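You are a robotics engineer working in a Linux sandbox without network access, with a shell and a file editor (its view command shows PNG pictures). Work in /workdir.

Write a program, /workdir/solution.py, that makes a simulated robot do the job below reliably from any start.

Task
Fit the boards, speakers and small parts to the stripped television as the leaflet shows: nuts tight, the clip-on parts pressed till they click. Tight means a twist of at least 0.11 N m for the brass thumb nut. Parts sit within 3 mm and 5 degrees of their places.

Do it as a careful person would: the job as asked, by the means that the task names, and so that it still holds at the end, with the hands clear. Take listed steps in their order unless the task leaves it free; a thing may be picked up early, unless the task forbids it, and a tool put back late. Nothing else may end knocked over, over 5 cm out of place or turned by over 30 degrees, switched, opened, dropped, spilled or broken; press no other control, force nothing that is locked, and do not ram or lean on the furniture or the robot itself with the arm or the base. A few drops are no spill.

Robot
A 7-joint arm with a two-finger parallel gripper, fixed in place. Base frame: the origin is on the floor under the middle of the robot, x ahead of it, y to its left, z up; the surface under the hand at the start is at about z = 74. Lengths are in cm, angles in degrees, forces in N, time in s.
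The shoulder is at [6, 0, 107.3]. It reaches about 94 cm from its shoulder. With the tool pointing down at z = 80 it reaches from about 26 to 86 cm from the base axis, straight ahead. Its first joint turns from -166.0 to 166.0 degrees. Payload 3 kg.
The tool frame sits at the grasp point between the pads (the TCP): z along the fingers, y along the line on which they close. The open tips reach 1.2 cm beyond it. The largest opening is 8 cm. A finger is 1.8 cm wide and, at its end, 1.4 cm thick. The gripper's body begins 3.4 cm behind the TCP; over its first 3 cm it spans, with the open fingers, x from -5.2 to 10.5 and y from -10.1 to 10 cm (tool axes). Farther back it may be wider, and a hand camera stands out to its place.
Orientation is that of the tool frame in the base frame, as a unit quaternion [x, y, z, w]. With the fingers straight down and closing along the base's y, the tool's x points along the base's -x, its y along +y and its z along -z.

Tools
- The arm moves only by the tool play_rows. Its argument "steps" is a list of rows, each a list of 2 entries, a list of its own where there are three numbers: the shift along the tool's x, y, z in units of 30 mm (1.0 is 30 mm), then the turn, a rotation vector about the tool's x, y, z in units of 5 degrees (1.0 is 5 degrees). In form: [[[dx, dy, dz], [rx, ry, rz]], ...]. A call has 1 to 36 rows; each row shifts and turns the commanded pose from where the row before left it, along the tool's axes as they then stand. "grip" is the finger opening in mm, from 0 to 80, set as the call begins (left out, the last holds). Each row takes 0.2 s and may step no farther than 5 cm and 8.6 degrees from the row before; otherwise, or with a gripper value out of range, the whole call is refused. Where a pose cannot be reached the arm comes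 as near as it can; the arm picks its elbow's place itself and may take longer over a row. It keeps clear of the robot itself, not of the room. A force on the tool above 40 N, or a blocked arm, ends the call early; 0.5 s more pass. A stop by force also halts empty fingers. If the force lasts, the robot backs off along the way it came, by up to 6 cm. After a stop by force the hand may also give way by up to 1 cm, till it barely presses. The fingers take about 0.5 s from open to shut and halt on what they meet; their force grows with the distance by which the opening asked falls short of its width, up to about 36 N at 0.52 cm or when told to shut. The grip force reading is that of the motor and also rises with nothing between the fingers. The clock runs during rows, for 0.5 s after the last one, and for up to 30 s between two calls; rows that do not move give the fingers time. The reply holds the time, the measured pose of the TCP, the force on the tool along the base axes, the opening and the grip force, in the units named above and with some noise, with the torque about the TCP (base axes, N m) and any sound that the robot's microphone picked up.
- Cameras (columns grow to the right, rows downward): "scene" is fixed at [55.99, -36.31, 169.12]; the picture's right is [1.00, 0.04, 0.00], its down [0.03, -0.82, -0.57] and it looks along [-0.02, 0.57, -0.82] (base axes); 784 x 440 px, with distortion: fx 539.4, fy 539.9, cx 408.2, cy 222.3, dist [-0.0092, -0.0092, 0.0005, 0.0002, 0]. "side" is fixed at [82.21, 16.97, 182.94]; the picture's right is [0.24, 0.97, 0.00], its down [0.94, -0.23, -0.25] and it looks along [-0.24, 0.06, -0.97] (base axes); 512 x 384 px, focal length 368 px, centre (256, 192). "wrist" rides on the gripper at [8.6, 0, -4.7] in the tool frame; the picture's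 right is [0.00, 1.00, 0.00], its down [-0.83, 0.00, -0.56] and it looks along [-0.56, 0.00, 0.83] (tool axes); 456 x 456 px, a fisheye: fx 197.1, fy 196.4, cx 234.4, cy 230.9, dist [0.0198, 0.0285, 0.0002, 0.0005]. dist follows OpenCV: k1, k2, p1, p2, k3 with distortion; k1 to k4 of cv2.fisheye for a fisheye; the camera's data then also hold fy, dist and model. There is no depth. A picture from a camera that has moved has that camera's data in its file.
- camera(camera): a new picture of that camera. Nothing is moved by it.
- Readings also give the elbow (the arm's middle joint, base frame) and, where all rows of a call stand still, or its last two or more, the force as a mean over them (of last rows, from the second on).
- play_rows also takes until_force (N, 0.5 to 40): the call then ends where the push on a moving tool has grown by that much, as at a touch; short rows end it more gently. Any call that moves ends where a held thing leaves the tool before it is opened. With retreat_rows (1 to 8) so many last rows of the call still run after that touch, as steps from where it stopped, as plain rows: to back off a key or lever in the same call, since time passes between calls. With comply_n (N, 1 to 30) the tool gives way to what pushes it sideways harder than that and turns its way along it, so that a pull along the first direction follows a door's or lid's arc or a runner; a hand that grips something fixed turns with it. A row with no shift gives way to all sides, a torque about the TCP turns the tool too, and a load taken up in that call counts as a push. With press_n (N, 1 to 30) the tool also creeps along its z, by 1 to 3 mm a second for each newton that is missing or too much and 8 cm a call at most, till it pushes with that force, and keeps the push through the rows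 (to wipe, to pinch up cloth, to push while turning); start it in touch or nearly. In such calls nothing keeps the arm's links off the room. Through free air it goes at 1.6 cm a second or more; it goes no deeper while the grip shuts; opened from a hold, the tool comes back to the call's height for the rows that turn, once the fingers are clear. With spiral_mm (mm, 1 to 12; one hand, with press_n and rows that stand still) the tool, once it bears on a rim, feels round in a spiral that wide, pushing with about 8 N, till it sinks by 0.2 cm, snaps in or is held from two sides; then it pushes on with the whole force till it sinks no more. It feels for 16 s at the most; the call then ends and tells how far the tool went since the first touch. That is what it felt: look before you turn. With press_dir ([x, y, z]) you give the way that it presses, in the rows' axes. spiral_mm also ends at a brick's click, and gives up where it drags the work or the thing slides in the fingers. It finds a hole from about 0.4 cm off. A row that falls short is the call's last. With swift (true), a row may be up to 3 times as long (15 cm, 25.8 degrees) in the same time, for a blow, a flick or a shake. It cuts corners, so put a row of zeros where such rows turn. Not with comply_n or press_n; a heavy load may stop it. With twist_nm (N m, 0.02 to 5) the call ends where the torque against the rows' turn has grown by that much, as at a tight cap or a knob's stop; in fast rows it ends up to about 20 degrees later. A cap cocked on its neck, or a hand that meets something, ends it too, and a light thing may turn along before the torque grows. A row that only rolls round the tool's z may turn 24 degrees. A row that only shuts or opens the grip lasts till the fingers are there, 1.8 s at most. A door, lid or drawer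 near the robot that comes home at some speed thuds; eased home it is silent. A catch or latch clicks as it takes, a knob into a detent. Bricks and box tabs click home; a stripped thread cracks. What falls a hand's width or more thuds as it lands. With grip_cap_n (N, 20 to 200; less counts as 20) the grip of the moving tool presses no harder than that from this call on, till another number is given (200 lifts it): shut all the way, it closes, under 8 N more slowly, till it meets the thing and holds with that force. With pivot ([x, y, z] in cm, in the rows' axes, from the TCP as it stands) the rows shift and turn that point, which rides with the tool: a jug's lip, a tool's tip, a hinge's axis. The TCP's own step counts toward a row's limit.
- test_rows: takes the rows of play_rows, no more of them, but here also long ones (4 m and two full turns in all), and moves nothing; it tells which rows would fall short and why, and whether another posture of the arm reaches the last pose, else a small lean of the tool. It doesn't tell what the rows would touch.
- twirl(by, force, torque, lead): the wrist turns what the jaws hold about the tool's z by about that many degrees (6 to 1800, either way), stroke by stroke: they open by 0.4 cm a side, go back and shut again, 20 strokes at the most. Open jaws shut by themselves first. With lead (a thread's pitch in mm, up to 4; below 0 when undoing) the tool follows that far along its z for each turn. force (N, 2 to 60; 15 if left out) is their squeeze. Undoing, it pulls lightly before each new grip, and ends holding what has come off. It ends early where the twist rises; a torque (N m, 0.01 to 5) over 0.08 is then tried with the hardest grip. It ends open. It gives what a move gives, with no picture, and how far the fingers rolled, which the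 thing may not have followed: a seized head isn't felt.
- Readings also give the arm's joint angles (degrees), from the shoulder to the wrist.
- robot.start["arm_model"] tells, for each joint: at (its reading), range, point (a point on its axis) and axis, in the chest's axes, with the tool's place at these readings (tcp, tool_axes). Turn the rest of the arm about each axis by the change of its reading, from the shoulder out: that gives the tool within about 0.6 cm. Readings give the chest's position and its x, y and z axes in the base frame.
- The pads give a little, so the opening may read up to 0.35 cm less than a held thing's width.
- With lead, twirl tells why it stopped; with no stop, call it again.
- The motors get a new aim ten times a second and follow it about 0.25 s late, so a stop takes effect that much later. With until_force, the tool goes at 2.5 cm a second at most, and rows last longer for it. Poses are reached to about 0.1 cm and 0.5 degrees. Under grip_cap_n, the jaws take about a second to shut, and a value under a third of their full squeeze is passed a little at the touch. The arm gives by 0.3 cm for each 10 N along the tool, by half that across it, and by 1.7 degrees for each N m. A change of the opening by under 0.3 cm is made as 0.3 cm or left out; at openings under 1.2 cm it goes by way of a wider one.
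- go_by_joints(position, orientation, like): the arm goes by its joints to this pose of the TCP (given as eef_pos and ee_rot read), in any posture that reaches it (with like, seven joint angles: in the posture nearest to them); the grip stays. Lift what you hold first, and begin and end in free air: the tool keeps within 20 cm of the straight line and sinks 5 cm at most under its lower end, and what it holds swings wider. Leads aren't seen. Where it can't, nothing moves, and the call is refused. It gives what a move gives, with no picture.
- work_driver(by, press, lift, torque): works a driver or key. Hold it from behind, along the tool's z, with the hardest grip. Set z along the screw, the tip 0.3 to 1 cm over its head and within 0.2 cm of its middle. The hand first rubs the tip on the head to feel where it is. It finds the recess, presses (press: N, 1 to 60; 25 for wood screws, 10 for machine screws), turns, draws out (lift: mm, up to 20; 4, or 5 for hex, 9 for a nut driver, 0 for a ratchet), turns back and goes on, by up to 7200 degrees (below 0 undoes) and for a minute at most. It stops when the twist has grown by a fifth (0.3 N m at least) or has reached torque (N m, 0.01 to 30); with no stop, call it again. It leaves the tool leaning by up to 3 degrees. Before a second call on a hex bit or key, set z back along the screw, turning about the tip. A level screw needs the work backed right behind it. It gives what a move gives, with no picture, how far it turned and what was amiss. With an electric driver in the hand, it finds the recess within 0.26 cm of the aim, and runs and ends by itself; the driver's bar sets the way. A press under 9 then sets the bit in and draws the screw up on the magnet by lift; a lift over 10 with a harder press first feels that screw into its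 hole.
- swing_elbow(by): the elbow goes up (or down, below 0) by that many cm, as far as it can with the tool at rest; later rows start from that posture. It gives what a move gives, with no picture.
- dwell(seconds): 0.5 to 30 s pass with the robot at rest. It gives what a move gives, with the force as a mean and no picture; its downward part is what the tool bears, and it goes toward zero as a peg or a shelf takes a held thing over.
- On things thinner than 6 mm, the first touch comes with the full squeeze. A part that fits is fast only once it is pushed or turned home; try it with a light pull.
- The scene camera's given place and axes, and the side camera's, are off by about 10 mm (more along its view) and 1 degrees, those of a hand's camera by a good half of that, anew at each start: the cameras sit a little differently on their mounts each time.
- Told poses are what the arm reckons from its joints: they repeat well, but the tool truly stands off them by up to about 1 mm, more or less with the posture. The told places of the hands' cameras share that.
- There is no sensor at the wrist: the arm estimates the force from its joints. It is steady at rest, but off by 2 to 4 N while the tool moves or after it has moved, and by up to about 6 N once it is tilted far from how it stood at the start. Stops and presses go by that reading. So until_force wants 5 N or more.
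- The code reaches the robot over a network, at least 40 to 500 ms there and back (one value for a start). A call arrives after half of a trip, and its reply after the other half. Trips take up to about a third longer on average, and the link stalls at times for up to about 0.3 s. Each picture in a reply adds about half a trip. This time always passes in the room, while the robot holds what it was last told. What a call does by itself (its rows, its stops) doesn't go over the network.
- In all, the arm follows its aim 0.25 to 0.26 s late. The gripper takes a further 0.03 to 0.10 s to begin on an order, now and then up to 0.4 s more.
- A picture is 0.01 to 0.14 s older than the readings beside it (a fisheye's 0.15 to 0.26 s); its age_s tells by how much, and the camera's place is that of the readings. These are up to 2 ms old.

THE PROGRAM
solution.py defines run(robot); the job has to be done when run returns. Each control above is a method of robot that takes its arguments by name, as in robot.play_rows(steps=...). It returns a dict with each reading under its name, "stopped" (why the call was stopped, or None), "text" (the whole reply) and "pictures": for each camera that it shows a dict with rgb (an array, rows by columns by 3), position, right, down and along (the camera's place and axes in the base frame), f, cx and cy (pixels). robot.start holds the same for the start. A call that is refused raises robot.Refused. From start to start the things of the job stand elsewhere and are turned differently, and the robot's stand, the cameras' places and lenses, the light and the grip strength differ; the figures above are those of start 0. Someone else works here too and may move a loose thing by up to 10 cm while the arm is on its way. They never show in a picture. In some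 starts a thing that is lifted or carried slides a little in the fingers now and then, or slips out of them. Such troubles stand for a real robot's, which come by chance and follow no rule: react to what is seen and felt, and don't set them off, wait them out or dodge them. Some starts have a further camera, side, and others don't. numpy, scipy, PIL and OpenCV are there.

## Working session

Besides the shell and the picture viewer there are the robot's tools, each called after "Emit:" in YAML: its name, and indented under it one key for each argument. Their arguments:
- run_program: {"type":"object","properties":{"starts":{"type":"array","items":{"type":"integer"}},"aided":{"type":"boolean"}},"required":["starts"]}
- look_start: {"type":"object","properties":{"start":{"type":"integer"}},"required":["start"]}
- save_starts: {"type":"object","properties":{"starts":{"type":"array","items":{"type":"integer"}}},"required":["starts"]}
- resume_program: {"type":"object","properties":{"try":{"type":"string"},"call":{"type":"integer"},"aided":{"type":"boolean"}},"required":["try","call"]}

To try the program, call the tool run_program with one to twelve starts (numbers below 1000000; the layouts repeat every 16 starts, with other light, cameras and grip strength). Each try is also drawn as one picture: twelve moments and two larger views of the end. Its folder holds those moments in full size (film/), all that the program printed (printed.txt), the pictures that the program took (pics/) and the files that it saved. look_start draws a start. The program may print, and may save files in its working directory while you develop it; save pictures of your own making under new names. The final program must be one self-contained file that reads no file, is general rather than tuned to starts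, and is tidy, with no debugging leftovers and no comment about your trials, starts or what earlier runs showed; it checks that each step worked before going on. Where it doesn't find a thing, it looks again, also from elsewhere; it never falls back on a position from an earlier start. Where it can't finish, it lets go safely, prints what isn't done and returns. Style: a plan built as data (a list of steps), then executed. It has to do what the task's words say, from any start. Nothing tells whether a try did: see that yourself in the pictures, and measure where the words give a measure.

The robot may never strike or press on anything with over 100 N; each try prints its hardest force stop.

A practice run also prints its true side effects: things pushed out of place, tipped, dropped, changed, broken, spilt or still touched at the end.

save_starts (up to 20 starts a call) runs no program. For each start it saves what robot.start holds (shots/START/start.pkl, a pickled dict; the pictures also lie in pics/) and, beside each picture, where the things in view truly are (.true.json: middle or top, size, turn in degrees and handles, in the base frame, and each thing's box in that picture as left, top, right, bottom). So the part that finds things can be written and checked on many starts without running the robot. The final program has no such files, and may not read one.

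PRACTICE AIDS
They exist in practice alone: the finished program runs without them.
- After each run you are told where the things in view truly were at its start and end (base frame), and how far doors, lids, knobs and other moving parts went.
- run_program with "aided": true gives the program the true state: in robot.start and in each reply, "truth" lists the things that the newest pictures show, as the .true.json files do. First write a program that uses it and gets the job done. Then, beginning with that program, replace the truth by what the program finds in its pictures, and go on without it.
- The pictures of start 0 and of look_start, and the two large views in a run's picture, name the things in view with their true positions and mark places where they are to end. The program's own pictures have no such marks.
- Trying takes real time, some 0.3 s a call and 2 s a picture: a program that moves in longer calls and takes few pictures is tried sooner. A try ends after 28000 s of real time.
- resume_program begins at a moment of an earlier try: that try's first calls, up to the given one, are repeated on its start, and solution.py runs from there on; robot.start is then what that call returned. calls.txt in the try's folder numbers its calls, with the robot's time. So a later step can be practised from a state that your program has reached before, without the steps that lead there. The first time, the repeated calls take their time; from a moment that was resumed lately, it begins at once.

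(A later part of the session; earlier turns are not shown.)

```bash
cd /workdir; cat dev/m3b_search.py dev/m3c_parts.py
```

```text
# ---------------------------------------------------------------- finding parts by their colours

def sphere_points(count):
    z = 1 - (2 * np.arange(count) + 1) / count
    around = np.arange(count) * math.pi * (3 - math.sqrt(5))
    return np.stack([np.sqrt(1 - z * z) * np.cos(around), np.sqrt(1 - z * z) * np.sin(around), z], 1)


SIDES = sphere_points(260).astype(np.float32)
RIM = len(STUFFS)   # marks a point just outside a part's outline


class Aspects:
    """A solid as it shows from every side: sample points within its outline and, each fourth, just outside."""

    def __init__(self, solid, count=600, size=64):
        chance = np.random.default_rng(0)
        rim = min(0.2 + 0.04 * solid.radius, 0.4)
        steps = np.linspace(-1, 1, size) * (solid.radius + rim)
        cell, tables = steps[1] - steps[0], []
        for side in SIDES:
            right = unit(np.cross(side, (0.3, 0.5, 0.8)))
            grid = steps[:, None, None] * right + steps[None, :, None] * np.cross(side, right)
            grid = grid.reshape(-1, 3) + chance.uniform(-cell / 2, cell / 2, (size * size, 3))
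            eye = side * (14 + solid.radius)
            rays = unit(grid - eye)
            depth, stuff, normal = solid.cast(eye + solid.centre, rays)
            away, nearest = distance_transform_edt((stuff < 0).reshape(size, size), return_indices=True)
            depth, away = depth.reshape(size, size)[tuple(nearest)].ravel(), away.ravel() * cell
            inside, outside = np.flatnonzero(stuff >= 0), np.flatnonzero((stuff < 0) & (away < rim + cell / 2))
            picks = np.resize(chance.permutation(inside), count)
            picks[3::4] = np.resize(chance.permutation(outside), count // 4)
            areas = np.where(stuff[picks] < 0, 4 * 0.6, 4 / 3) * len(inside) * cell * cell
            tables.append((eye + rays[picks] * depth[picks, None], normal[picks], areas, stuff[picks]))
        self.points, self.normals, self.areas, stuff = (np.array(column, np.float32) for column in zip(*tables))
        self.stuff = np.where(stuff < 0, RIM, stuff).astype(int)
        self.main = np.bincount(self.stuff[self.stuff < RIM]).argmax()


def draw(view, scene):
    """Depth, stuff and whether the surface faces aside, for each pixel of a view of the hand and a scene."""
    pixels = np.stack(np.meshgrid(*[np.arange(0.5, len(view.rgb), 2)] * 2), -1)
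    view.bundle = view.bundle or Bundle(view.eye, view.rays(pixels))
    depth, stuff, flank = view.bundle.cast([(hand_in_view(view.opening), view.tool)] + scene)
    depth = np.where(in_picture(view, pixels), depth, 0).astype(np.float32)
    return [a.repeat(2, 0).repeat(2, 1) for a in (depth, stuff, flank)]


class Evidence:
    """How much better each stuff of a kind explains each pixel of a view than the known scene does."""

    def __init__(self, view, scene, kind):
        self.view, self.aspects = view, kind.aspects
        self.depth, stuff, flank = depth, _, _ = draw(view, scene)
        colours = log_colour(cv2.GaussianBlur(view.rgb, (0, 0), 0.6))
        plain = (stuff <= STUFFS.index("table")) & ~flank & (self.depth > 0)
        cast = np.median(colours[plain] - log_colour(COLOURS)[stuff[plain]], axis=0) if plain.sum() > 500 else 0
        shade = shades(colours - cast)
        known = np.maximum(looks_like(shade, stuff, flank), np.where(stuff >= STUFFS.index("paper"), 4.5, 1))
        window = 4.2 * kind.solid.radius * view.f[0] / np.quantile(depth[np.isfinite(depth) & (depth > 8)], 0.15)
        if window < 200:
            around = shades(log_colour(cv2.medianBlur(view.rgb, int(window) | 1)) - cast)
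            known = np.maximum(known, likeness(shade, around, 0.2, 0.05))
        self.gain = np.zeros((RIM + 1, 2, *stuff.shape), np.float32)
        for own, aside in itertools.product(set(kind.solid.stuff) - {UNKNOWN}, (0, 1)):
            self.gain[own, aside] = np.clip((looks_like(shade, own, aside) - known) / 5, -0.7, 1)
        self.gain[RIM] = -np.maximum(self.gain[self.aspects.main].max(0), 0)

    def weigh(self, axes, centres, count):
        """For each pose: the pixels that it explains, and the pixels that it covers."""
        view, aspects = self.view, self.aspects
        axes, towards, camera = (a.astype(np.float32) for a in (axes, view.eye - centres, view.T[:3, :3]))
        side = ((towards[:, None] @ axes)[:, 0] @ SIDES.T).argmax(1)
        q = aspects.points[side, :count] @ (axes.transpose(0, 2, 1) @ camera) - (towards @ camera)[:, None]
        x, y = (np.clip(a + 0.5, 0, len(self.depth) - 1).astype(int) for a in view.pixel(q))
        stuff, flank = aspects.stuff[side, :count], (aspects.normals[side, :count] @ axes[:, 2, :, None])[..., 0] < 0.5
        weight = aspects.areas[side, :count] * (np.sqrt((q * q).sum(-1)) < self.depth[y, x] + 0.8)
        weight = weight * np.where(np.append(MIRRORS, False)[stuff] & flank, 0.2, 1)
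        scale = view.f[0] ** 2 / (towards * towards).sum(1) / count
        return (weight * self.gain[stuff, flank * 1, y, x]).sum(1) * scale, (weight * (stuff < RIM)).sum(1) * scale


def climb(evidence, axes, centres, radius, play, keep, rounds=7):
    """Improve a crowd of poses by trial and error; gives the best, with what each explains and covers."""
    chance = np.random.default_rng(1)
    first_axes, first_centres = axes, centres

    def weigh(axes, centres, origin, count):
        explained, covered = np.sum([e.weigh(axes, centres, count) for e in evidence], 0)
        tilt = 1 - (axes[:, 2] * first_axes[origin, 2]).sum(1)
        lift = (centres[:, 2] - first_centres[origin, 2]) ** 2
        return explained - covered * (0.6 * tilt + 0.04 * lift), covered

    origin = np.arange(len(axes))
    for stage in range(rounds):
        count, share = min(60 + 80 * stage, 600), 0.62 ** stage
        merit, covered = weigh(axes, centres, origin, count)
        best = np.argsort(-merit)[:max(keep, int(len(merit) * 0.55))] if stage else np.arange(len(merit))
        axes, centres, origin, merit, covered = (a[best] for a in (axes, centres, origin, merit, covered))
        for _ in range(8 + stage):
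            free = chance.random((len(axes), 6)) < 0.5
            move = chance.normal(size=free.shape) * free * share
            shift = move[:, :3] * (play, play, min(play, 0.35))
            spin = Rotation.from_rotvec(move[:, 3:] * (0.2, 0.2, 0.22) * min(1, 4 / radius) ** 0.5).as_matrix()
            tried, covers = weigh(spin @ axes, centres + shift, origin, count)
            better = tried > merit
            axes = np.where(better[:, None, None], spin @ axes, axes)
            centres = centres + shift * better[:, None]
            merit, covered = np.where(better, tried, merit), np.where(better, covers, covered)
    best = np.argsort(-merit)
    return axes[best], centres[best], merit[best], covered[best]
# ---------------------------------------------------------------- the parts

UPRIGHT, FLIPPED, ON_END = np.eye(3), turn(X, 180), turn(Y, 90)
ON_FRONT, ON_BACK = turn(X, 90), turn(X, -90)


class Pinch:
    """A box within a part whose two faces across one axis the pads can take; a higher cost makes it a later choice."""

    def __init__(self, axis, xs, ys, zs, cost=0):
        ends = np.array([xs, ys, zs], float)
        self.axis, self.mid, self.cost = np.array(axis), ends.mean(1), cost
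        size = ends[:, 1] - ends[:, 0]
        self.width = size @ self.axis
        first, second = np.diag(size)[self.axis == 0]
        ticks = np.linspace(-0.47, 0.47, 16)
        self.face = (ticks[:, None, None] * first + ticks[None, :, None] * second).reshape(-1, 3)
        self.area = size.prod() / self.width


def pinches(axes, xs, ys, zs, cost=0):
    return [Pinch(axis, xs, ys, zs, cost + 0.1 * k) for k, axis in enumerate(axes)]


class Kind:
    """A sort of part, in a frame under its middle that stands as the chassis's does once it is fitted.

    `rests` are the ways it can lie; it looks the same after each 1/`folds` of a turn (0: any turn).
    A pose that scores more than `sure` ends a search for it.
    """

    def __init__(self, name, pieces, rests, folds, pinches=(), sure=0.9):
        self.name, self.solid, self.rests, self.folds = name, Solid(pieces), rests, folds
        self.pinches, self.sure = pinches, sure

    def aspects(self):
        return Aspects(self.solid)

    def skin(self):
        """Points all over its surface."""
        inner = self.aspects.stuff[:, :3] < RIM
        return self.aspects.points[:, :3][inner] + self.solid.centre

    def twins(self, T):
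        """The poses in which it looks the same as in T."""
        if not self.folds:
            level = np.cross(T[:3, 2], Z) if abs(T[2, 2]) < 0.9 else np.cross(T[:3, 2], X)
            T = pose(T[:3, 3], np.array([np.cross(unit(level), T[:3, 2]), unit(level), T[:3, 2]]).T)
        count = self.folds or (24 if abs(T[2, 2]) > 0.9 else 1)
        poses = [T @ pose(axes=turn(Z, 360 * k / count)) for k in range(count)]
        if FLIPPED is not self.rests[-1] and not self.folds:
            poses += [P @ pose(2 * self.solid.centre, FLIPPED) for P in poses]
            poses = [P for P in poses if P[2, 2] > -0.5]
        return poses

    def apart(self, A, B):
        """Distance between the middles and angle (degrees) of two poses, as far as they differ for this kind."""
        distance = np.linalg.norm(apply(A, self.solid.centre) - apply(B, self.solid.centre))
        return distance, min(gap(T, B)[1] if self.folds else angle(T[:3, 2], B[:3, 2]) for T in self.twins(A))


def dot(stuff, x, y, diameter, z):
    return post(stuff, x, y, diameter, (z - 0.02, z + 0.004))


def holes(places, z, diameter=0.37):
    return [dot("hole", x, y, diameter, z) for x, y in places]


SPACER = Kind(
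    "nylon spacer", [post("white", 0, 0, 1.2, (0, 1.2)), post("hole", 0, 0, 0.42, (-0.004, 1.204))],
    [UPRIGHT, ON_END], 0,
    pinches([Y], (-0.2, 0.2), (-0.6, 0.6), (0, 1.2)) + pinches([Z], (-0.45, 0.45), (-0.45, 0.45), (0, 1.2)))
NUT = Kind(
    "thumb nut",
    [post("brass", 0, 0, 1.62, (0.4, 1.4)), post("brass", 0, 0, 1.1, (0, 0.4)), post("hole", 0, 0, 0.42, (-0.004, 1.404))],
    [UPRIGHT, ON_END, FLIPPED], 0,
    pinches([Y], (-0.2, 0.2), (-0.81, 0.81), (0.75, 1.4)) + pinches([Y], (-0.2, 0.2), (-0.81, 0.81), (0.4, 1.4), 0.3)
    + pinches([Z], (-0.45, 0.45), (-0.45, 0.45), (0, 1.4)), sure=0.6)
MAIN_BOARD = Kind(
    "main board",
    [block("green", 0, 0, 14, 10, (0, 0.16)), block("charcoal", -0.8, 0.8, 1.9, 1.9, (0.16, 0.27)),
     block("metal", 3.8, 0, 2.2, 2.6, (0.16, 1.1)), post("unknown", 3.8, 0, 0.88, (1.1, 1.86)),
     block("charcoal", 0, -3, 4.56, 1.26, (0.16, 1.1))]
    + [post("unknown", x, -3, 0.8, (1.1, 1.86)) for x in (-1.5, 0, 1.5)]
    + [block("metal", 6.4, 2 * s, 1.2, 1.5, (0.16, 0.68)) for s in BOTH]
    + [post("unknown", x, y, 0.65, (0.16, 0.71)) for x, y in ((-3.65, 2.8), (1.7, 3), (-5, 0.4), (-5, -0.8))]
    + [post("white", -0.8 + 1.7 * s, 0.8, 0.26, (0.16, 0.87)) for s in BOTH] + holes(corners(0, 0, 6, 4), 0.16),
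    [UPRIGHT], 1,
    pinches([Y], (-2.28, 2.28), (-3.63, -2.37), (0.16, 1.1)) + pinches([X], (2.7, 4.9), (-1.3, 1.3), (0.16, 1.1), 0.2)
    + pinches([Y], (2.7, 4.9), (-1.3, 1.3), (0.16, 1.1), 0.7) + pinches([X], (-2.28, 2.28), (-3.63, -2.37), (0.16, 1.1), 1))
SUPPLY_BOARD = Kind(
    "supply board",
    [block("tan", 0, 0, 11.2, 8.8, (0, 0.16)), block("charcoal", 0, 0, 3.16, 1.38, (0.16, 2.5)),
     block("yellow", 0, 0, 2.04, 2.66, (0.63, 2.35)), post("charcoal", -3.3, 0.8, 1.7, (0.16, 2.38)),
     dot("metal", -3.3, 0.8, 1.35, 2.38), block("yellow", -2.8, -2.2, 1.74, 0.76, (0.16, 1.4)),
     block("unknown", 0, 3.4, 4.2, 0.7, (0.16, 1.5))]
    + [post("unknown", x, y, 0.72, (0.16, 1.36)) for x, y in ((3.4, 1.4), (3.4, -0.2), (2.2, -2.8))]
    + holes(corners(0, 0, 4.8, 3.6), 0.16),
    [UPRIGHT], 1,
    pinches([Y], (-1.02, 1.02), (-1.33, 1.33), (0.63, 2.35)) + pinches([Y], (-3.5, -3.1), (-0.05, 1.65), (0.3, 2.38), 1.5)
    + pinches([X], (-4.15, 1.58), (0.3, 1), (0.3, 2.38), 1.5))
TIMING_BOARD = Kind(
    "timing board",
    [block("blue", 0, 0, 5.6, 3.4, (0, 0.16)), block("white", 0, 0.6, 3, 0.9, (0.16, 1.06)),
     block("grey", 0, 0.6, 2.58, 0.24, (1.04, 1.064)), block("charcoal", 0, -0.8, 1, 0.8, (0.16, 0.23))]
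    + holes([(-2.2, 0), (2.2, 0)], 0.16, 0.32),
    [UPRIGHT], 1, pinches([Y, X], (-1.5, 1.5), (0.15, 1.05), (0.16, 1.06)))
SHIELD = Kind(
    "tin shield",
    [block("metal", 0, 0, 7, 4.8, (0, 1.98))]
    + holes(itertools.product(np.linspace(-2.4, 2.4, 7), np.linspace(-1.2, 1.2, 4)), 1.98, 0.25),
    [UPRIGHT], 2, pinches([Y, X], (-3.5, 3.5), (-2.4, 2.4), (0, 1.98)))
HEAT_SINK = Kind(
    "heat sink", [block("black", 0, 0, 4.2, 2.6, (0, 0.2)), block("black", 0, 0, 2.4, 2.6, (0.2, 1.6))],
    [UPRIGHT, ON_FRONT, FLIPPED], 2,
    pinches([Y, X], (-1.2, 1.2), (-1.3, 1.3), (0.2, 1.6)) + pinches([X], (-2.1, 2.1), (-1.3, 1.3), (0, 0.2), 0.5))
SPEAKER = Kind(
    "speaker",
    [box("charcoal", (-4.68, 4.68), (-1.2, -1), (0, 2.38)), box("charcoal", (-2.98, 2.98), (-1, 0.98), (0, 2.38)),
     boss("metal", 0, 1.2, 2, (0.98, 1.38))]
    + [piece for x in (-3.85, 3.85) for piece in (post("charcoal", x, 0, 1.68, (0, 1.5)), post("grey", x, 0, 1.1, (1.5, 1.59)))]
    + holes([(-3.85, 0), (3.85, 0)], 1.59, 0.4),
    [UPRIGHT, ON_FRONT, ON_BACK, FLIPPED], 1,
    pinches([Y], (-0.8, 0.8), (-1.2, 1.38), (0.4, 2)) + pinches([Z, X], (-2.98, 2.98), (-1, 0.98), (0, 2.38), 0.2))
INLET = Kind(
    "mains inlet", [block("white", 0, 0, 2.76, 1.74, (0.02, 2.18))] + holes([(-0.43, 0), (0.43, 0)], 2.18, 0.95),
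    [UPRIGHT, ON_FRONT, ON_END, FLIPPED], 2, pinches([Y, X, Z], (-1.38, 1.38), (-0.87, 0.87), (0, 2.18)))
SADDLE = Kind(
    "cable saddle",
    [block("yellow", 0, 0, 2.18, 1.16, (0, 0.7)), block("yellow", 0, 0, 2.18, 0.8, (1.7, 1.9))]
    + [block("yellow", 0.99 * s, 0, 0.2, 0.8, (0.7, 1.7)) for s in BOTH],
    [UPRIGHT, ON_FRONT, ON_END, FLIPPED], 2,
    pinches([X, Z], (-1.09, 1.09), (-0.4, 0.4), (0, 1.9)) + pinches([Y], (-1.09, 1.09), (-0.58, 0.58), (0, 0.7), 0.5))
KEY_BLOCK = Kind(
    "key block",
    [block("red", 0, 0, 4.14, 1.52, (0, 1.8))] + [post("white", 0.7 * k, 0, 0.45, (1.8, 1.93)) for k in range(-2, 3)],
    [UPRIGHT, ON_FRONT, ON_END, FLIPPED], 2, pinches([Y, X], (-2.07, 2.07), (-0.76, 0.76), (0, 1.8)))
SOCKET_PLATE = Kind(
    "socket plate", [block("charcoal", 0, 0, 0.4, 11, (0, 3.4))],
    [UPRIGHT], 2, pinches([X], (-0.2, 0.2), (-5.5, 5.5), (0, 3.4)))
LEAFLET = Kind("leaflet", [block("paper", 0, 0, 41.8, 30.6, (-0.2, 0))], [turn(X, 60.3)], 1)
```

```bash
cd /workdir; cat dev/m4_world.py dev/m6_eyes.py
```

```text
# ---------------------------------------------------------------- what is where

class Part:
    """One part: its kind, its pose as last seen, whether it has been fitted, and the tool's poses that failed on it."""

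    def __init__(self, kind, T=None):
        self.kind, self.T, self.fitted, self.failures = kind, T, False, []

    @property
    def centre(self):
        return apply(self.T, self.kind.solid.centre)


class Sighting:
    """A pose that would explain some pictures: how many pixels it explains, and what share of its own."""

    def __init__(self, kind, axes, centre, merit, covered):
        self.T = pose(centre - axes @ kind.solid.centre, axes)
        self.centre, self.merit, self.share = centre, merit, merit / max(covered, 30)


class Relief:
    """The heights of a scene, as seen from above."""

    STEP, CORNER = 0.25, np.array([-72, -32])

    def __init__(self, frame):
        self.local = inverse(frame)
        self.grid = plane_grid(frame, self.CORNER[0], 72, self.CORNER[1], 42, self.STEP)
        eye = frame[:3, 3] + 1e4 * Z
        self.bundle = Bundle(eye, unit(self.grid - eye))
        self.heights = self.padded = None

    def show(self, scene):
        depth = self.bundle.cast(scene)[0]
        heights = self.bundle.eye[2] + depth * self.bundle.rays[:, 2].reshape(depth.shape)
        self.heights = np.maximum(heights, 0).astype(np.float32)
        self.padded = cv2.dilate(self.heights, disc(0.75 / self.STEP))
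        return self

    def cells(self, points):
        cells = np.rint((apply(self.local, points)[..., :2] - self.CORNER) / self.STEP).astype(int)
        cells = np.clip(cells, 0, np.array(self.padded.shape[::-1]) - 1)
        return cells[..., 1], cells[..., 0]

    def clearance(self, points, at_least=0):
        """How far the lowest of some points is over what lies under or close beside it, or over a given height."""
        return (points[..., 2] - np.maximum(self.padded[self.cells(points)], at_least)).min(-1)


def disc(radius):
    return cv2.getStructuringElement(cv2.MORPH_ELLIPSE, (2 * round(radius) + 1,) * 2)


class World:
    """The bench as far as it is known. `frame` is the pose in which the chassis was first found."""

    def __init__(self, frame):
        self.frame = frame
        self.fixed = [(BENCH, frame), (CHASSIS, frame)]
        self.parts = []
        self.map = Relief(frame)

    @property
    def chassis(self):
        return self.fixed[1][1]

    def follow_chassis(self, views, guess=None):
        """The chassis lies loose: fit it to some views, and take the fitted parts along. Whether it was found."""
        guess = self.chassis if guess is None else guess
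        others = [thing for thing in self.scene() if thing[0] is not CHASSIS]
        about = pose(views[0].tool[:3, 3] * (1, 1, 0) + self.frame[2, 3] * Z)
        seen = fit(views, CHASSIS, guess, others, np.array([0.1, 0.1, 0.03, 0.01, 0.01, 0.2]), about=about)
        if seen.share < 0.4:
            wide = fit(views, CHASSIS, guess, others, np.array([1, 1, 0.03, 0.01, 0.01, 3]), (20, 12, 6, 3, 2), about)
            seen = max(seen, wide, key=lambda f: f.share)
        log("tv", f"{seen.share:.2f}", (apply(seen.T @ inverse(self.chassis), about[:3, 3]) - about[:3, 3]).round(2), six(inverse(self.frame) @ seen.T)[[0, 1, 5]])  #dev
        if seen.share > 0.2:
            level = pose(seen.T[:3, 3] * (1, 1, 0) + self.frame[2, 3] * Z, turn(Z, heading(seen.T[:3, 0])))
            for part in self.parts:
                if part.fitted:
                    part.T = level @ inverse(self.chassis) @ part.T
            self.fixed[1] = CHASSIS, level
        return seen.share > 0.2

    def relief(self, *without):
        return self.map.show(self.scene(*without))

    def find_leaflet(self, views):
        """Add the leaflet, which leans somewhere behind the chassis, to the fixed things."""
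        evidence = [Evidence(view, self.fixed, LEAFLET) for view in views]
        trials = np.array(list(itertools.product(np.arange(-12, 12.1, 1.5), np.arange(21, 32.0), range(-18, 19, 3))))
        axes = np.array([self.frame[:3, :3] @ turn(Z, yaw) @ LEAFLET.rests[0] for yaw in trials[:, 2]])
        centres = apply(self.frame, trials * (1, 1, 0) + 11.4 * Z)
        best = sum(e.weigh(axes, centres, 300)[0] for e in evidence).argmax()
        self.fixed.append((LEAFLET.solid, pose(centres[best], axes[best])))

    def scene(self, *without):
        return self.fixed + [(p.kind.solid, p.T) for p in self.parts if p.T is not None and p not in without]

    def floor(self, points):
        """Height of whatever would bear a part at each point."""
        bearers = self.fixed[:2] + [(p.kind.solid, p.T) for p in self.parts if p.fitted and p.kind.solid.radius > 4]
        heights = [solid.top(apply(inverse(T), points)) + T[2, 3] for solid, T in bearers]
        return np.maximum(np.max(heights, 0), self.frame[2, 3] + TABLE_TOP)

    def vacant(self, kind, spot):
        """Whether a kind could have its middle at a spot: off the leads and the leaflet, not under a bulkier part."""
        x, y, _ = apply(inverse(self.frame), spot)
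        column = spot + np.arange(0, 3, 0.3)[:, None] * Z
        larger = [p for p in self.parts if p.T is not None and p.kind.solid.bulk > 2 * kind.solid.bulk]
        covered = any(p.kind.solid.distance(apply(inverse(p.T), column)).min() < 0.1 for p in larger)
        printed = any(leaflet.distance(apply(inverse(T), [spot]))[0] < 3 for leaflet, T in self.fixed[2:])
        return not covered and not printed and (x < TRAY[0] or y < TRAY[1])

    def lay(self, kind, spot, rests):
        """Every way in which a kind could lie at a spot, as axes and centres."""
        yaws = np.arange(0, 360, 20)
        axes = np.array([self.frame[:3, :3] @ turn(Z, yaw) @ rest for rest in rests
                         for yaw in (yaws if kind.folds or abs(rest[2, 2]) < 0.5 else [0] * 4)])
        points = spot + (kind.skin[::3] - kind.solid.centre) @ axes.transpose(0, 2, 1)
        rise = np.quantile(self.floor(points) - points[..., 2], 0.98, axis=1)
        return axes, spot + rise[:, None] * Z

    def likely_spots(self, kind, evidence, count, near=None, reach=0):
        """Places on the bench where the views show a patch of the kind's main colour and about its size."""
        step, solid = 0.4, kind.solid
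        grid = plane_grid(self.frame, -55, 60, -25, 22, step)
        grid[..., 2] = self.floor(grid) + min(solid.high[2] * 0.8, 1.5)
        total, weight = np.zeros((2, *grid.shape[:2]), np.float32)
        for e in evidence:
            pixels, away = e.view.project(grid), np.linalg.norm(grid - e.view.eye, axis=-1)
            seen = (away < sample(e.depth, pixels) + 0.8) * (25 / away) ** 5
            total += seen * sample(np.maximum(e.gain[kind.aspects.main].max(0), 0), pixels)
            weight += seen
        colour = total / (weight + 0.02)
        inner, outer = (cv2.GaussianBlur(colour, (0, 0), size * solid.radius / step) for size in (0.35, 1.0))
        score, spots = inner - outer, []
        for leaflet, T in self.fixed[2:]:
            local = apply(inverse(T), grid)
            score[(abs(local[..., 0]) < leaflet.high[0] + 1.5) & (local[..., 2] < 1)] = 0
        if near is not None:
            score[np.linalg.norm((grid - near)[..., :2], axis=-1) > reach] = 0
        while len(spots) < count and score.max() > 0.02:
            spots.append(grid[np.unravel_index(score.argmax(), score.shape)])
            score[np.linalg.norm((grid - spots[-1])[..., :2], axis=-1) < 0.5 + 0.7 * solid.radius] = 0
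        return spots

    def sighting(self, kind, evidence, spot, rests):
        """The pose near a spot that best explains the colours of the views."""
        solid = kind.solid
        useful = [e for e in evidence if np.linalg.norm(e.view.project(spot) - e.view.c) < 226]
        useful = sorted(useful, key=lambda e: np.linalg.norm(e.view.eye - spot))[:4] or evidence
        found = climb(useful, *self.lay(kind, spot, rests), solid.radius, 0.3 * solid.radius, 10)
        return Sighting(kind, *(column[0] for column in found))

    def search(self, kind, views, count, without=(), near=None, reach=0):
        """The best sightings of a kind, at different places."""
        scene = self.scene(*without)
        evidence = [Evidence(view, scene, kind) for view in views]
        spots = self.likely_spots(kind, evidence, count, near, reach)
        found = []
        for seen in sorted((self.sighting(kind, evidence, spot, kind.rests) for spot in spots), key=lambda s: -s.share):
            apart = all(np.linalg.norm(seen.centre - other.centre) > 0.8 * kind.solid.radius for other in found)
            if apart and self.vacant(kind, seen.centre):
                found.append(seen)
        return found

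    def identify(self, part, views):
        """The pose that best fits some views of a part, its score, and by how much that beats any other pose."""
        kind, solid, scene = part.kind, part.kind.solid, self.scene(part)
        evidence = [Evidence(view, scene, kind) for view in views]
        spread = np.array([0.15 + 0.06 * solid.radius] * 3 + [8] * 3)
        fits = []
        for rest in kind.rests:
            T = fit(views, solid, self.sighting(kind, evidence, part.centre, [rest]).T, scene, spread, (8, 4)).T
            middle, up = pose(apply(T, solid.centre)), T[:3, np.argmax(abs(T[2, :3]))]
            for yaw in (0, 180, 90, 270) if abs(T[2, 2]) < 0.7 else (0, 180)[:1 + (kind.folds == 1)]:
                fits.append(fit(views, solid, middle @ pose(axes=turn(up, yaw)) @ inverse(middle) @ T, scene, spread))
        poses = np.array([f.T for f in fits])
        centres = poses[:, :3, :3] @ solid.centre + poses[:, :3, 3]
        explained, covered = np.sum([e.weigh(poses[:, :3, :3], centres, 600) for e in evidence], 0)
        found, sought = np.array([(f.found, f.sought) for f in fits]).T
        lead = explained.argmax()
        scores = explained / max(covered[lead], 30) + (found - 0.15 * sought) / sought[lead] + 0.15
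        best = scores.argmax()
        rivals = [score for score, T in zip(scores, poses) if kind.apart(T, poses[best])[1] > 25]
        return fits[best], scores[best], scores[best] - max(rivals, default=0)
# ---------------------------------------------------------------- getting about and looking

REST = 6   # still rows after which the arm is steady enough for a picture


class Scout:
    """Takes the hand about the bench, clear of what is on it, and finds things."""

    def __init__(self, robot):
        self.arm = Arm(robot)
        self.home, self.world = self.arm.tool, None
        self.held = self.in_hand = None

    @property
    def clutter(self):
        """The height up to which a part may stand where none is known."""
        return self.world.frame[2, 3] + MAT_TOP + 1.8

    def in_front(self, T):
        """A pose, drawn back from the leaflet to the front half of the bench."""
        frame = self.world.frame
        return shifted(T, frame[:3, 1] * min(-4 - apply(inverse(frame), T[:3, 3])[1], 0))

    def untwist(self, goal):
        """Go up into free air, and there bring the joints to their usual posture for the lean and roll of a goal."""
        arm = self.arm
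        high = raised(arm.tool, max(self.world.frame[2, 3] + 18 - arm.tool[2, 3], 0))
        arm.go(high, self.in_front(high), eased=True)
        if gap(arm.tool, self.in_front(high))[0] < 3:
            if not arm.go_by_joints(arm.join(np.concatenate([arm.tool[:3, 3], arm.split(goal)[3:]]))):
                arm.go_by_joints(arm.tool)

    def travel(self, goal, rest=REST, **options):
        """Go to a pose, high enough over everything on the way."""
        arm = self.arm
        relief = self.world.relief(self.held)
        points = bulk(max(arm.opening, options.get("grip", 0) / 10))
        if self.held:
            points = np.vstack([points, apply(self.in_hand, self.held.kind.skin)])

        def needs(*poses):
            """For the poses along a way, their heights and the heights that they need."""
            way = [T for A, B in zip(poses, poses[1:]) for T in arm.between(A, B, 1.2, 7)]
            heights = np.array([T[2, 3] for T in way])
            return heights, heights + 1.2 - [relief.clearance(apply(T, points), self.clutter) for T in way]

        for failed in range(3):
            if failed == 2 or abs(arm.reply["joint angles"][2]) > 65:
                self.untwist(goal)
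            start = arm.tool
            front = self.in_front(start), self.in_front(goal)
            heights, needed = needs(start, goal)
            way = [start, goal]
            if (needed > heights).any():
                height, detour = needed.max(), needs(start, *front, goal)[1].max()
                if detour < height - 4:
                    way, height = [start, *front, goal], detour
                way = [raised(T, max(height - T[2, 3], 0)) for T in way] + [goal]
            way = [T for before, T in zip([start] + way, way) if max(gap(before, T)) > 0.01] or [goal]
            pace = dict(step=4.5, degrees=8) if self.held else dict(step=9, degrees=20, swift=True)
            if arm.go(*way, eased=True, rest=rest, **pace, **options):
                return arm.lift_elbow()
            log("short", failed, gap(arm.tool, goal), arm.reply["joint angles"], arm.reply["stopped"])  #dev
            if arm.reply["stopped"]:
                break
        raise Trouble(f"the arm did not get where it was sent ({arm.reply['stopped'] or 'out of reach'})")

    def vantage(self, spot, distance, earlier=(), slants=(45, 33)):
        """A tool pose from which the camera sees a spot, from as new a side as may be."""
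        arm, relief, points = self.arm, self.world.relief(self.held), bulk(8)
        outward = heading(spot - arm.shoulder)
        choices = []
        for roll, slant, lean, more in itertools.product(range(90, 361, 30), (*slants, 15, 0, -12), (0, 20, -20), (0, 1.5, 3, 6)):
            axes = downward(outward + roll)
            side = turn(axes[:, 1], -slant) @ Z
            axes = turn(turn(Z, outward) @ Y, -lean) @ axes
            T = pose(spot + side * (distance + more) - axes @ CAMERA, axes)
            if angle(-side, axes @ (-0.56, 0, 0.83)) < 48:
                novelty = min([angle(side, view.eye - spot) for view in earlier] + [70])
                cost = abs(arm.split(T)[6] - arm.split(arm.tool)[6]) / 25 + abs(lean) / 2 + 3 * more - novelty
                choices.append((cost + 12 * (slant not in slants), len(choices), T))
        for _, _, T in sorted(choices):
            if relief.clearance(apply(T, points), self.clutter) > 1.2 and arm.linkage.strain(T) < 0.7:
                return T
        raise Trouble("there is no place to look from")

    def look_from(self, T):
        self.travel(T, **({} if self.held else dict(grip=80)))
        return self.arm.look()

    def look_round(self, spot, distance, count, views=(), slants=(45, 33)):
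        """Views of a spot from several sides."""
        views = list(views)
        while len(views) < count:
            views.append(self.look_from(self.vantage(spot, distance, views, slants)))
        return views

    def find_chassis(self):
        """The rough pose of the chassis, as the fixed camera shows it or, if that is unclear, the hand's from all round."""
        arm = self.arm
        afar = spot_chassis([Overview(arm.robot.camera(camera="scene")["pictures"]["scene"])])
        views, outward = [arm.look()], heading(afar[1][:3, 3] - arm.shoulder)
        for aside in (0, -30, 30, None):
            score, frame = max(afar, spot_chassis(views), key=lambda pair: pair[0])
            if score > (0.6 if aside is None else 1.3):
                return frame
            if aside is not None:
                place = arm.shoulder * (1, 1, 0) + turn(Z, outward + aside) @ (45, 0, 108)
                arm.go(pose(place, downward(outward + aside + 180)), rest=REST)
                views.append(arm.look())
        raise Trouble("the television is nowhere to be seen")

    def look_over(self, frame, u, v, height, yaw=0, tilt=(0, 0, 0)):
        """A view from over a point of the chassis's plane toward its back, if the arm gets there."""
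        axes = downward(yaw - 90)
        T = frame @ pose((u, v, height) - axes @ CAMERA, axes @ Rotation.from_rotvec(tilt, degrees=True).as_matrix())
        if self.arm.linkage.strain(T) > 1.5:
            return []
        return [self.look_from(T)]

    def get_bearings(self):
        """Find the chassis, feel its height and calibrate the camera on it; gives the views that this took."""
        arm = self.arm
        frame = self.find_chassis()
        self.world = World(frame)
        views = self.look_over(frame, 0, -18, 32)
        frame = spot_chassis(views)[1] if views else frame
        self.world = World(frame)
        views += self.look_over(frame, -19, -18, 22) + self.look_over(frame, 0, -18, 22) + self.look_over(frame, 19, -18, 22)
        self.world.find_leaflet(views)
        for place in CALIBRATION_PLACES:
            views += self.look_over(frame, *place)
        over = frame @ pose((11.5, -6.5, TIP + 1.5), downward(-90))
        self.travel(raised(over, 3), rest=0, grip=0)
        arm.go(over, rest=3)
        touched = not arm.go(raised(over, -4), step=0.1, until_force=6)
        frame = raised(frame, arm.tool[2, 3] - TIP - frame[2, 3])
        arm.go(raised(over, 3))
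        trials = [calibrate(views, frame @ pose(back * Y)) for back in (0, -1.2, 1.2, 2.4)]
        mount, seen = max(trials, key=lambda trial: trial[1].share)
        log("calibrated", [round(t[1].share, 2) for t in trials], (seen.T[:3, 3] - frame[:3, 3]).round(2), mount[:3])  #dev
        if not touched or seen.share < 0.3:
            raise Trouble("the camera could not be calibrated on the chassis")
        arm.mount, self.world = mount, World(seen.T)
        for view in views:
            view.correct(mount)
        self.world.find_leaflet(views[:4])
        return views[:4]

    def keep_up(self, views):
        """Update the chassis's pose from some views or, if it has been shifted, from afar; whether the views sufficed."""
        world = self.world
        if world.follow_chassis(views):
            return True
        views = [view for u in (0, -12, 12) for view in self.look_over(world.frame, u, -18, 28)]
        rough = spot_chassis(views)[1]
        if not world.follow_chassis(views) and not world.follow_chassis(views, raised(rough, world.frame[2, 3] - rough[2, 3])):
            raise Trouble("the chassis is no longer where it was")
        return False

    def survey(self, whole=False):
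        """Views of the two ends of the bench, or of all of it."""
        frame, views = self.world.frame, []
        for u in (-19, 0, 19) if whole else ():
            views += self.look_over(frame, u, -18, 22)
        for side in (1, -1):
            views += self.look_over(frame, 38 * side, -18, 22)
            views += self.look_round(apply(frame, (36 * side, 7, 0)), 23, 1, slants=(15, 0))
        return views


# the camera's place over the chassis, and the turn and tilt of the tool
CALIBRATION_PLACES = [(0, -4, 20, -80), (0, -12, 20, 0, (25, 0, 0)), (0, -12, 20, 0, (-25, 0, 0)),
                      (0, -8, 20, 0, (0, 25, 0)), (0, -4, 20, 80), (-11, -7, 12), (11, -7, 12)]
```

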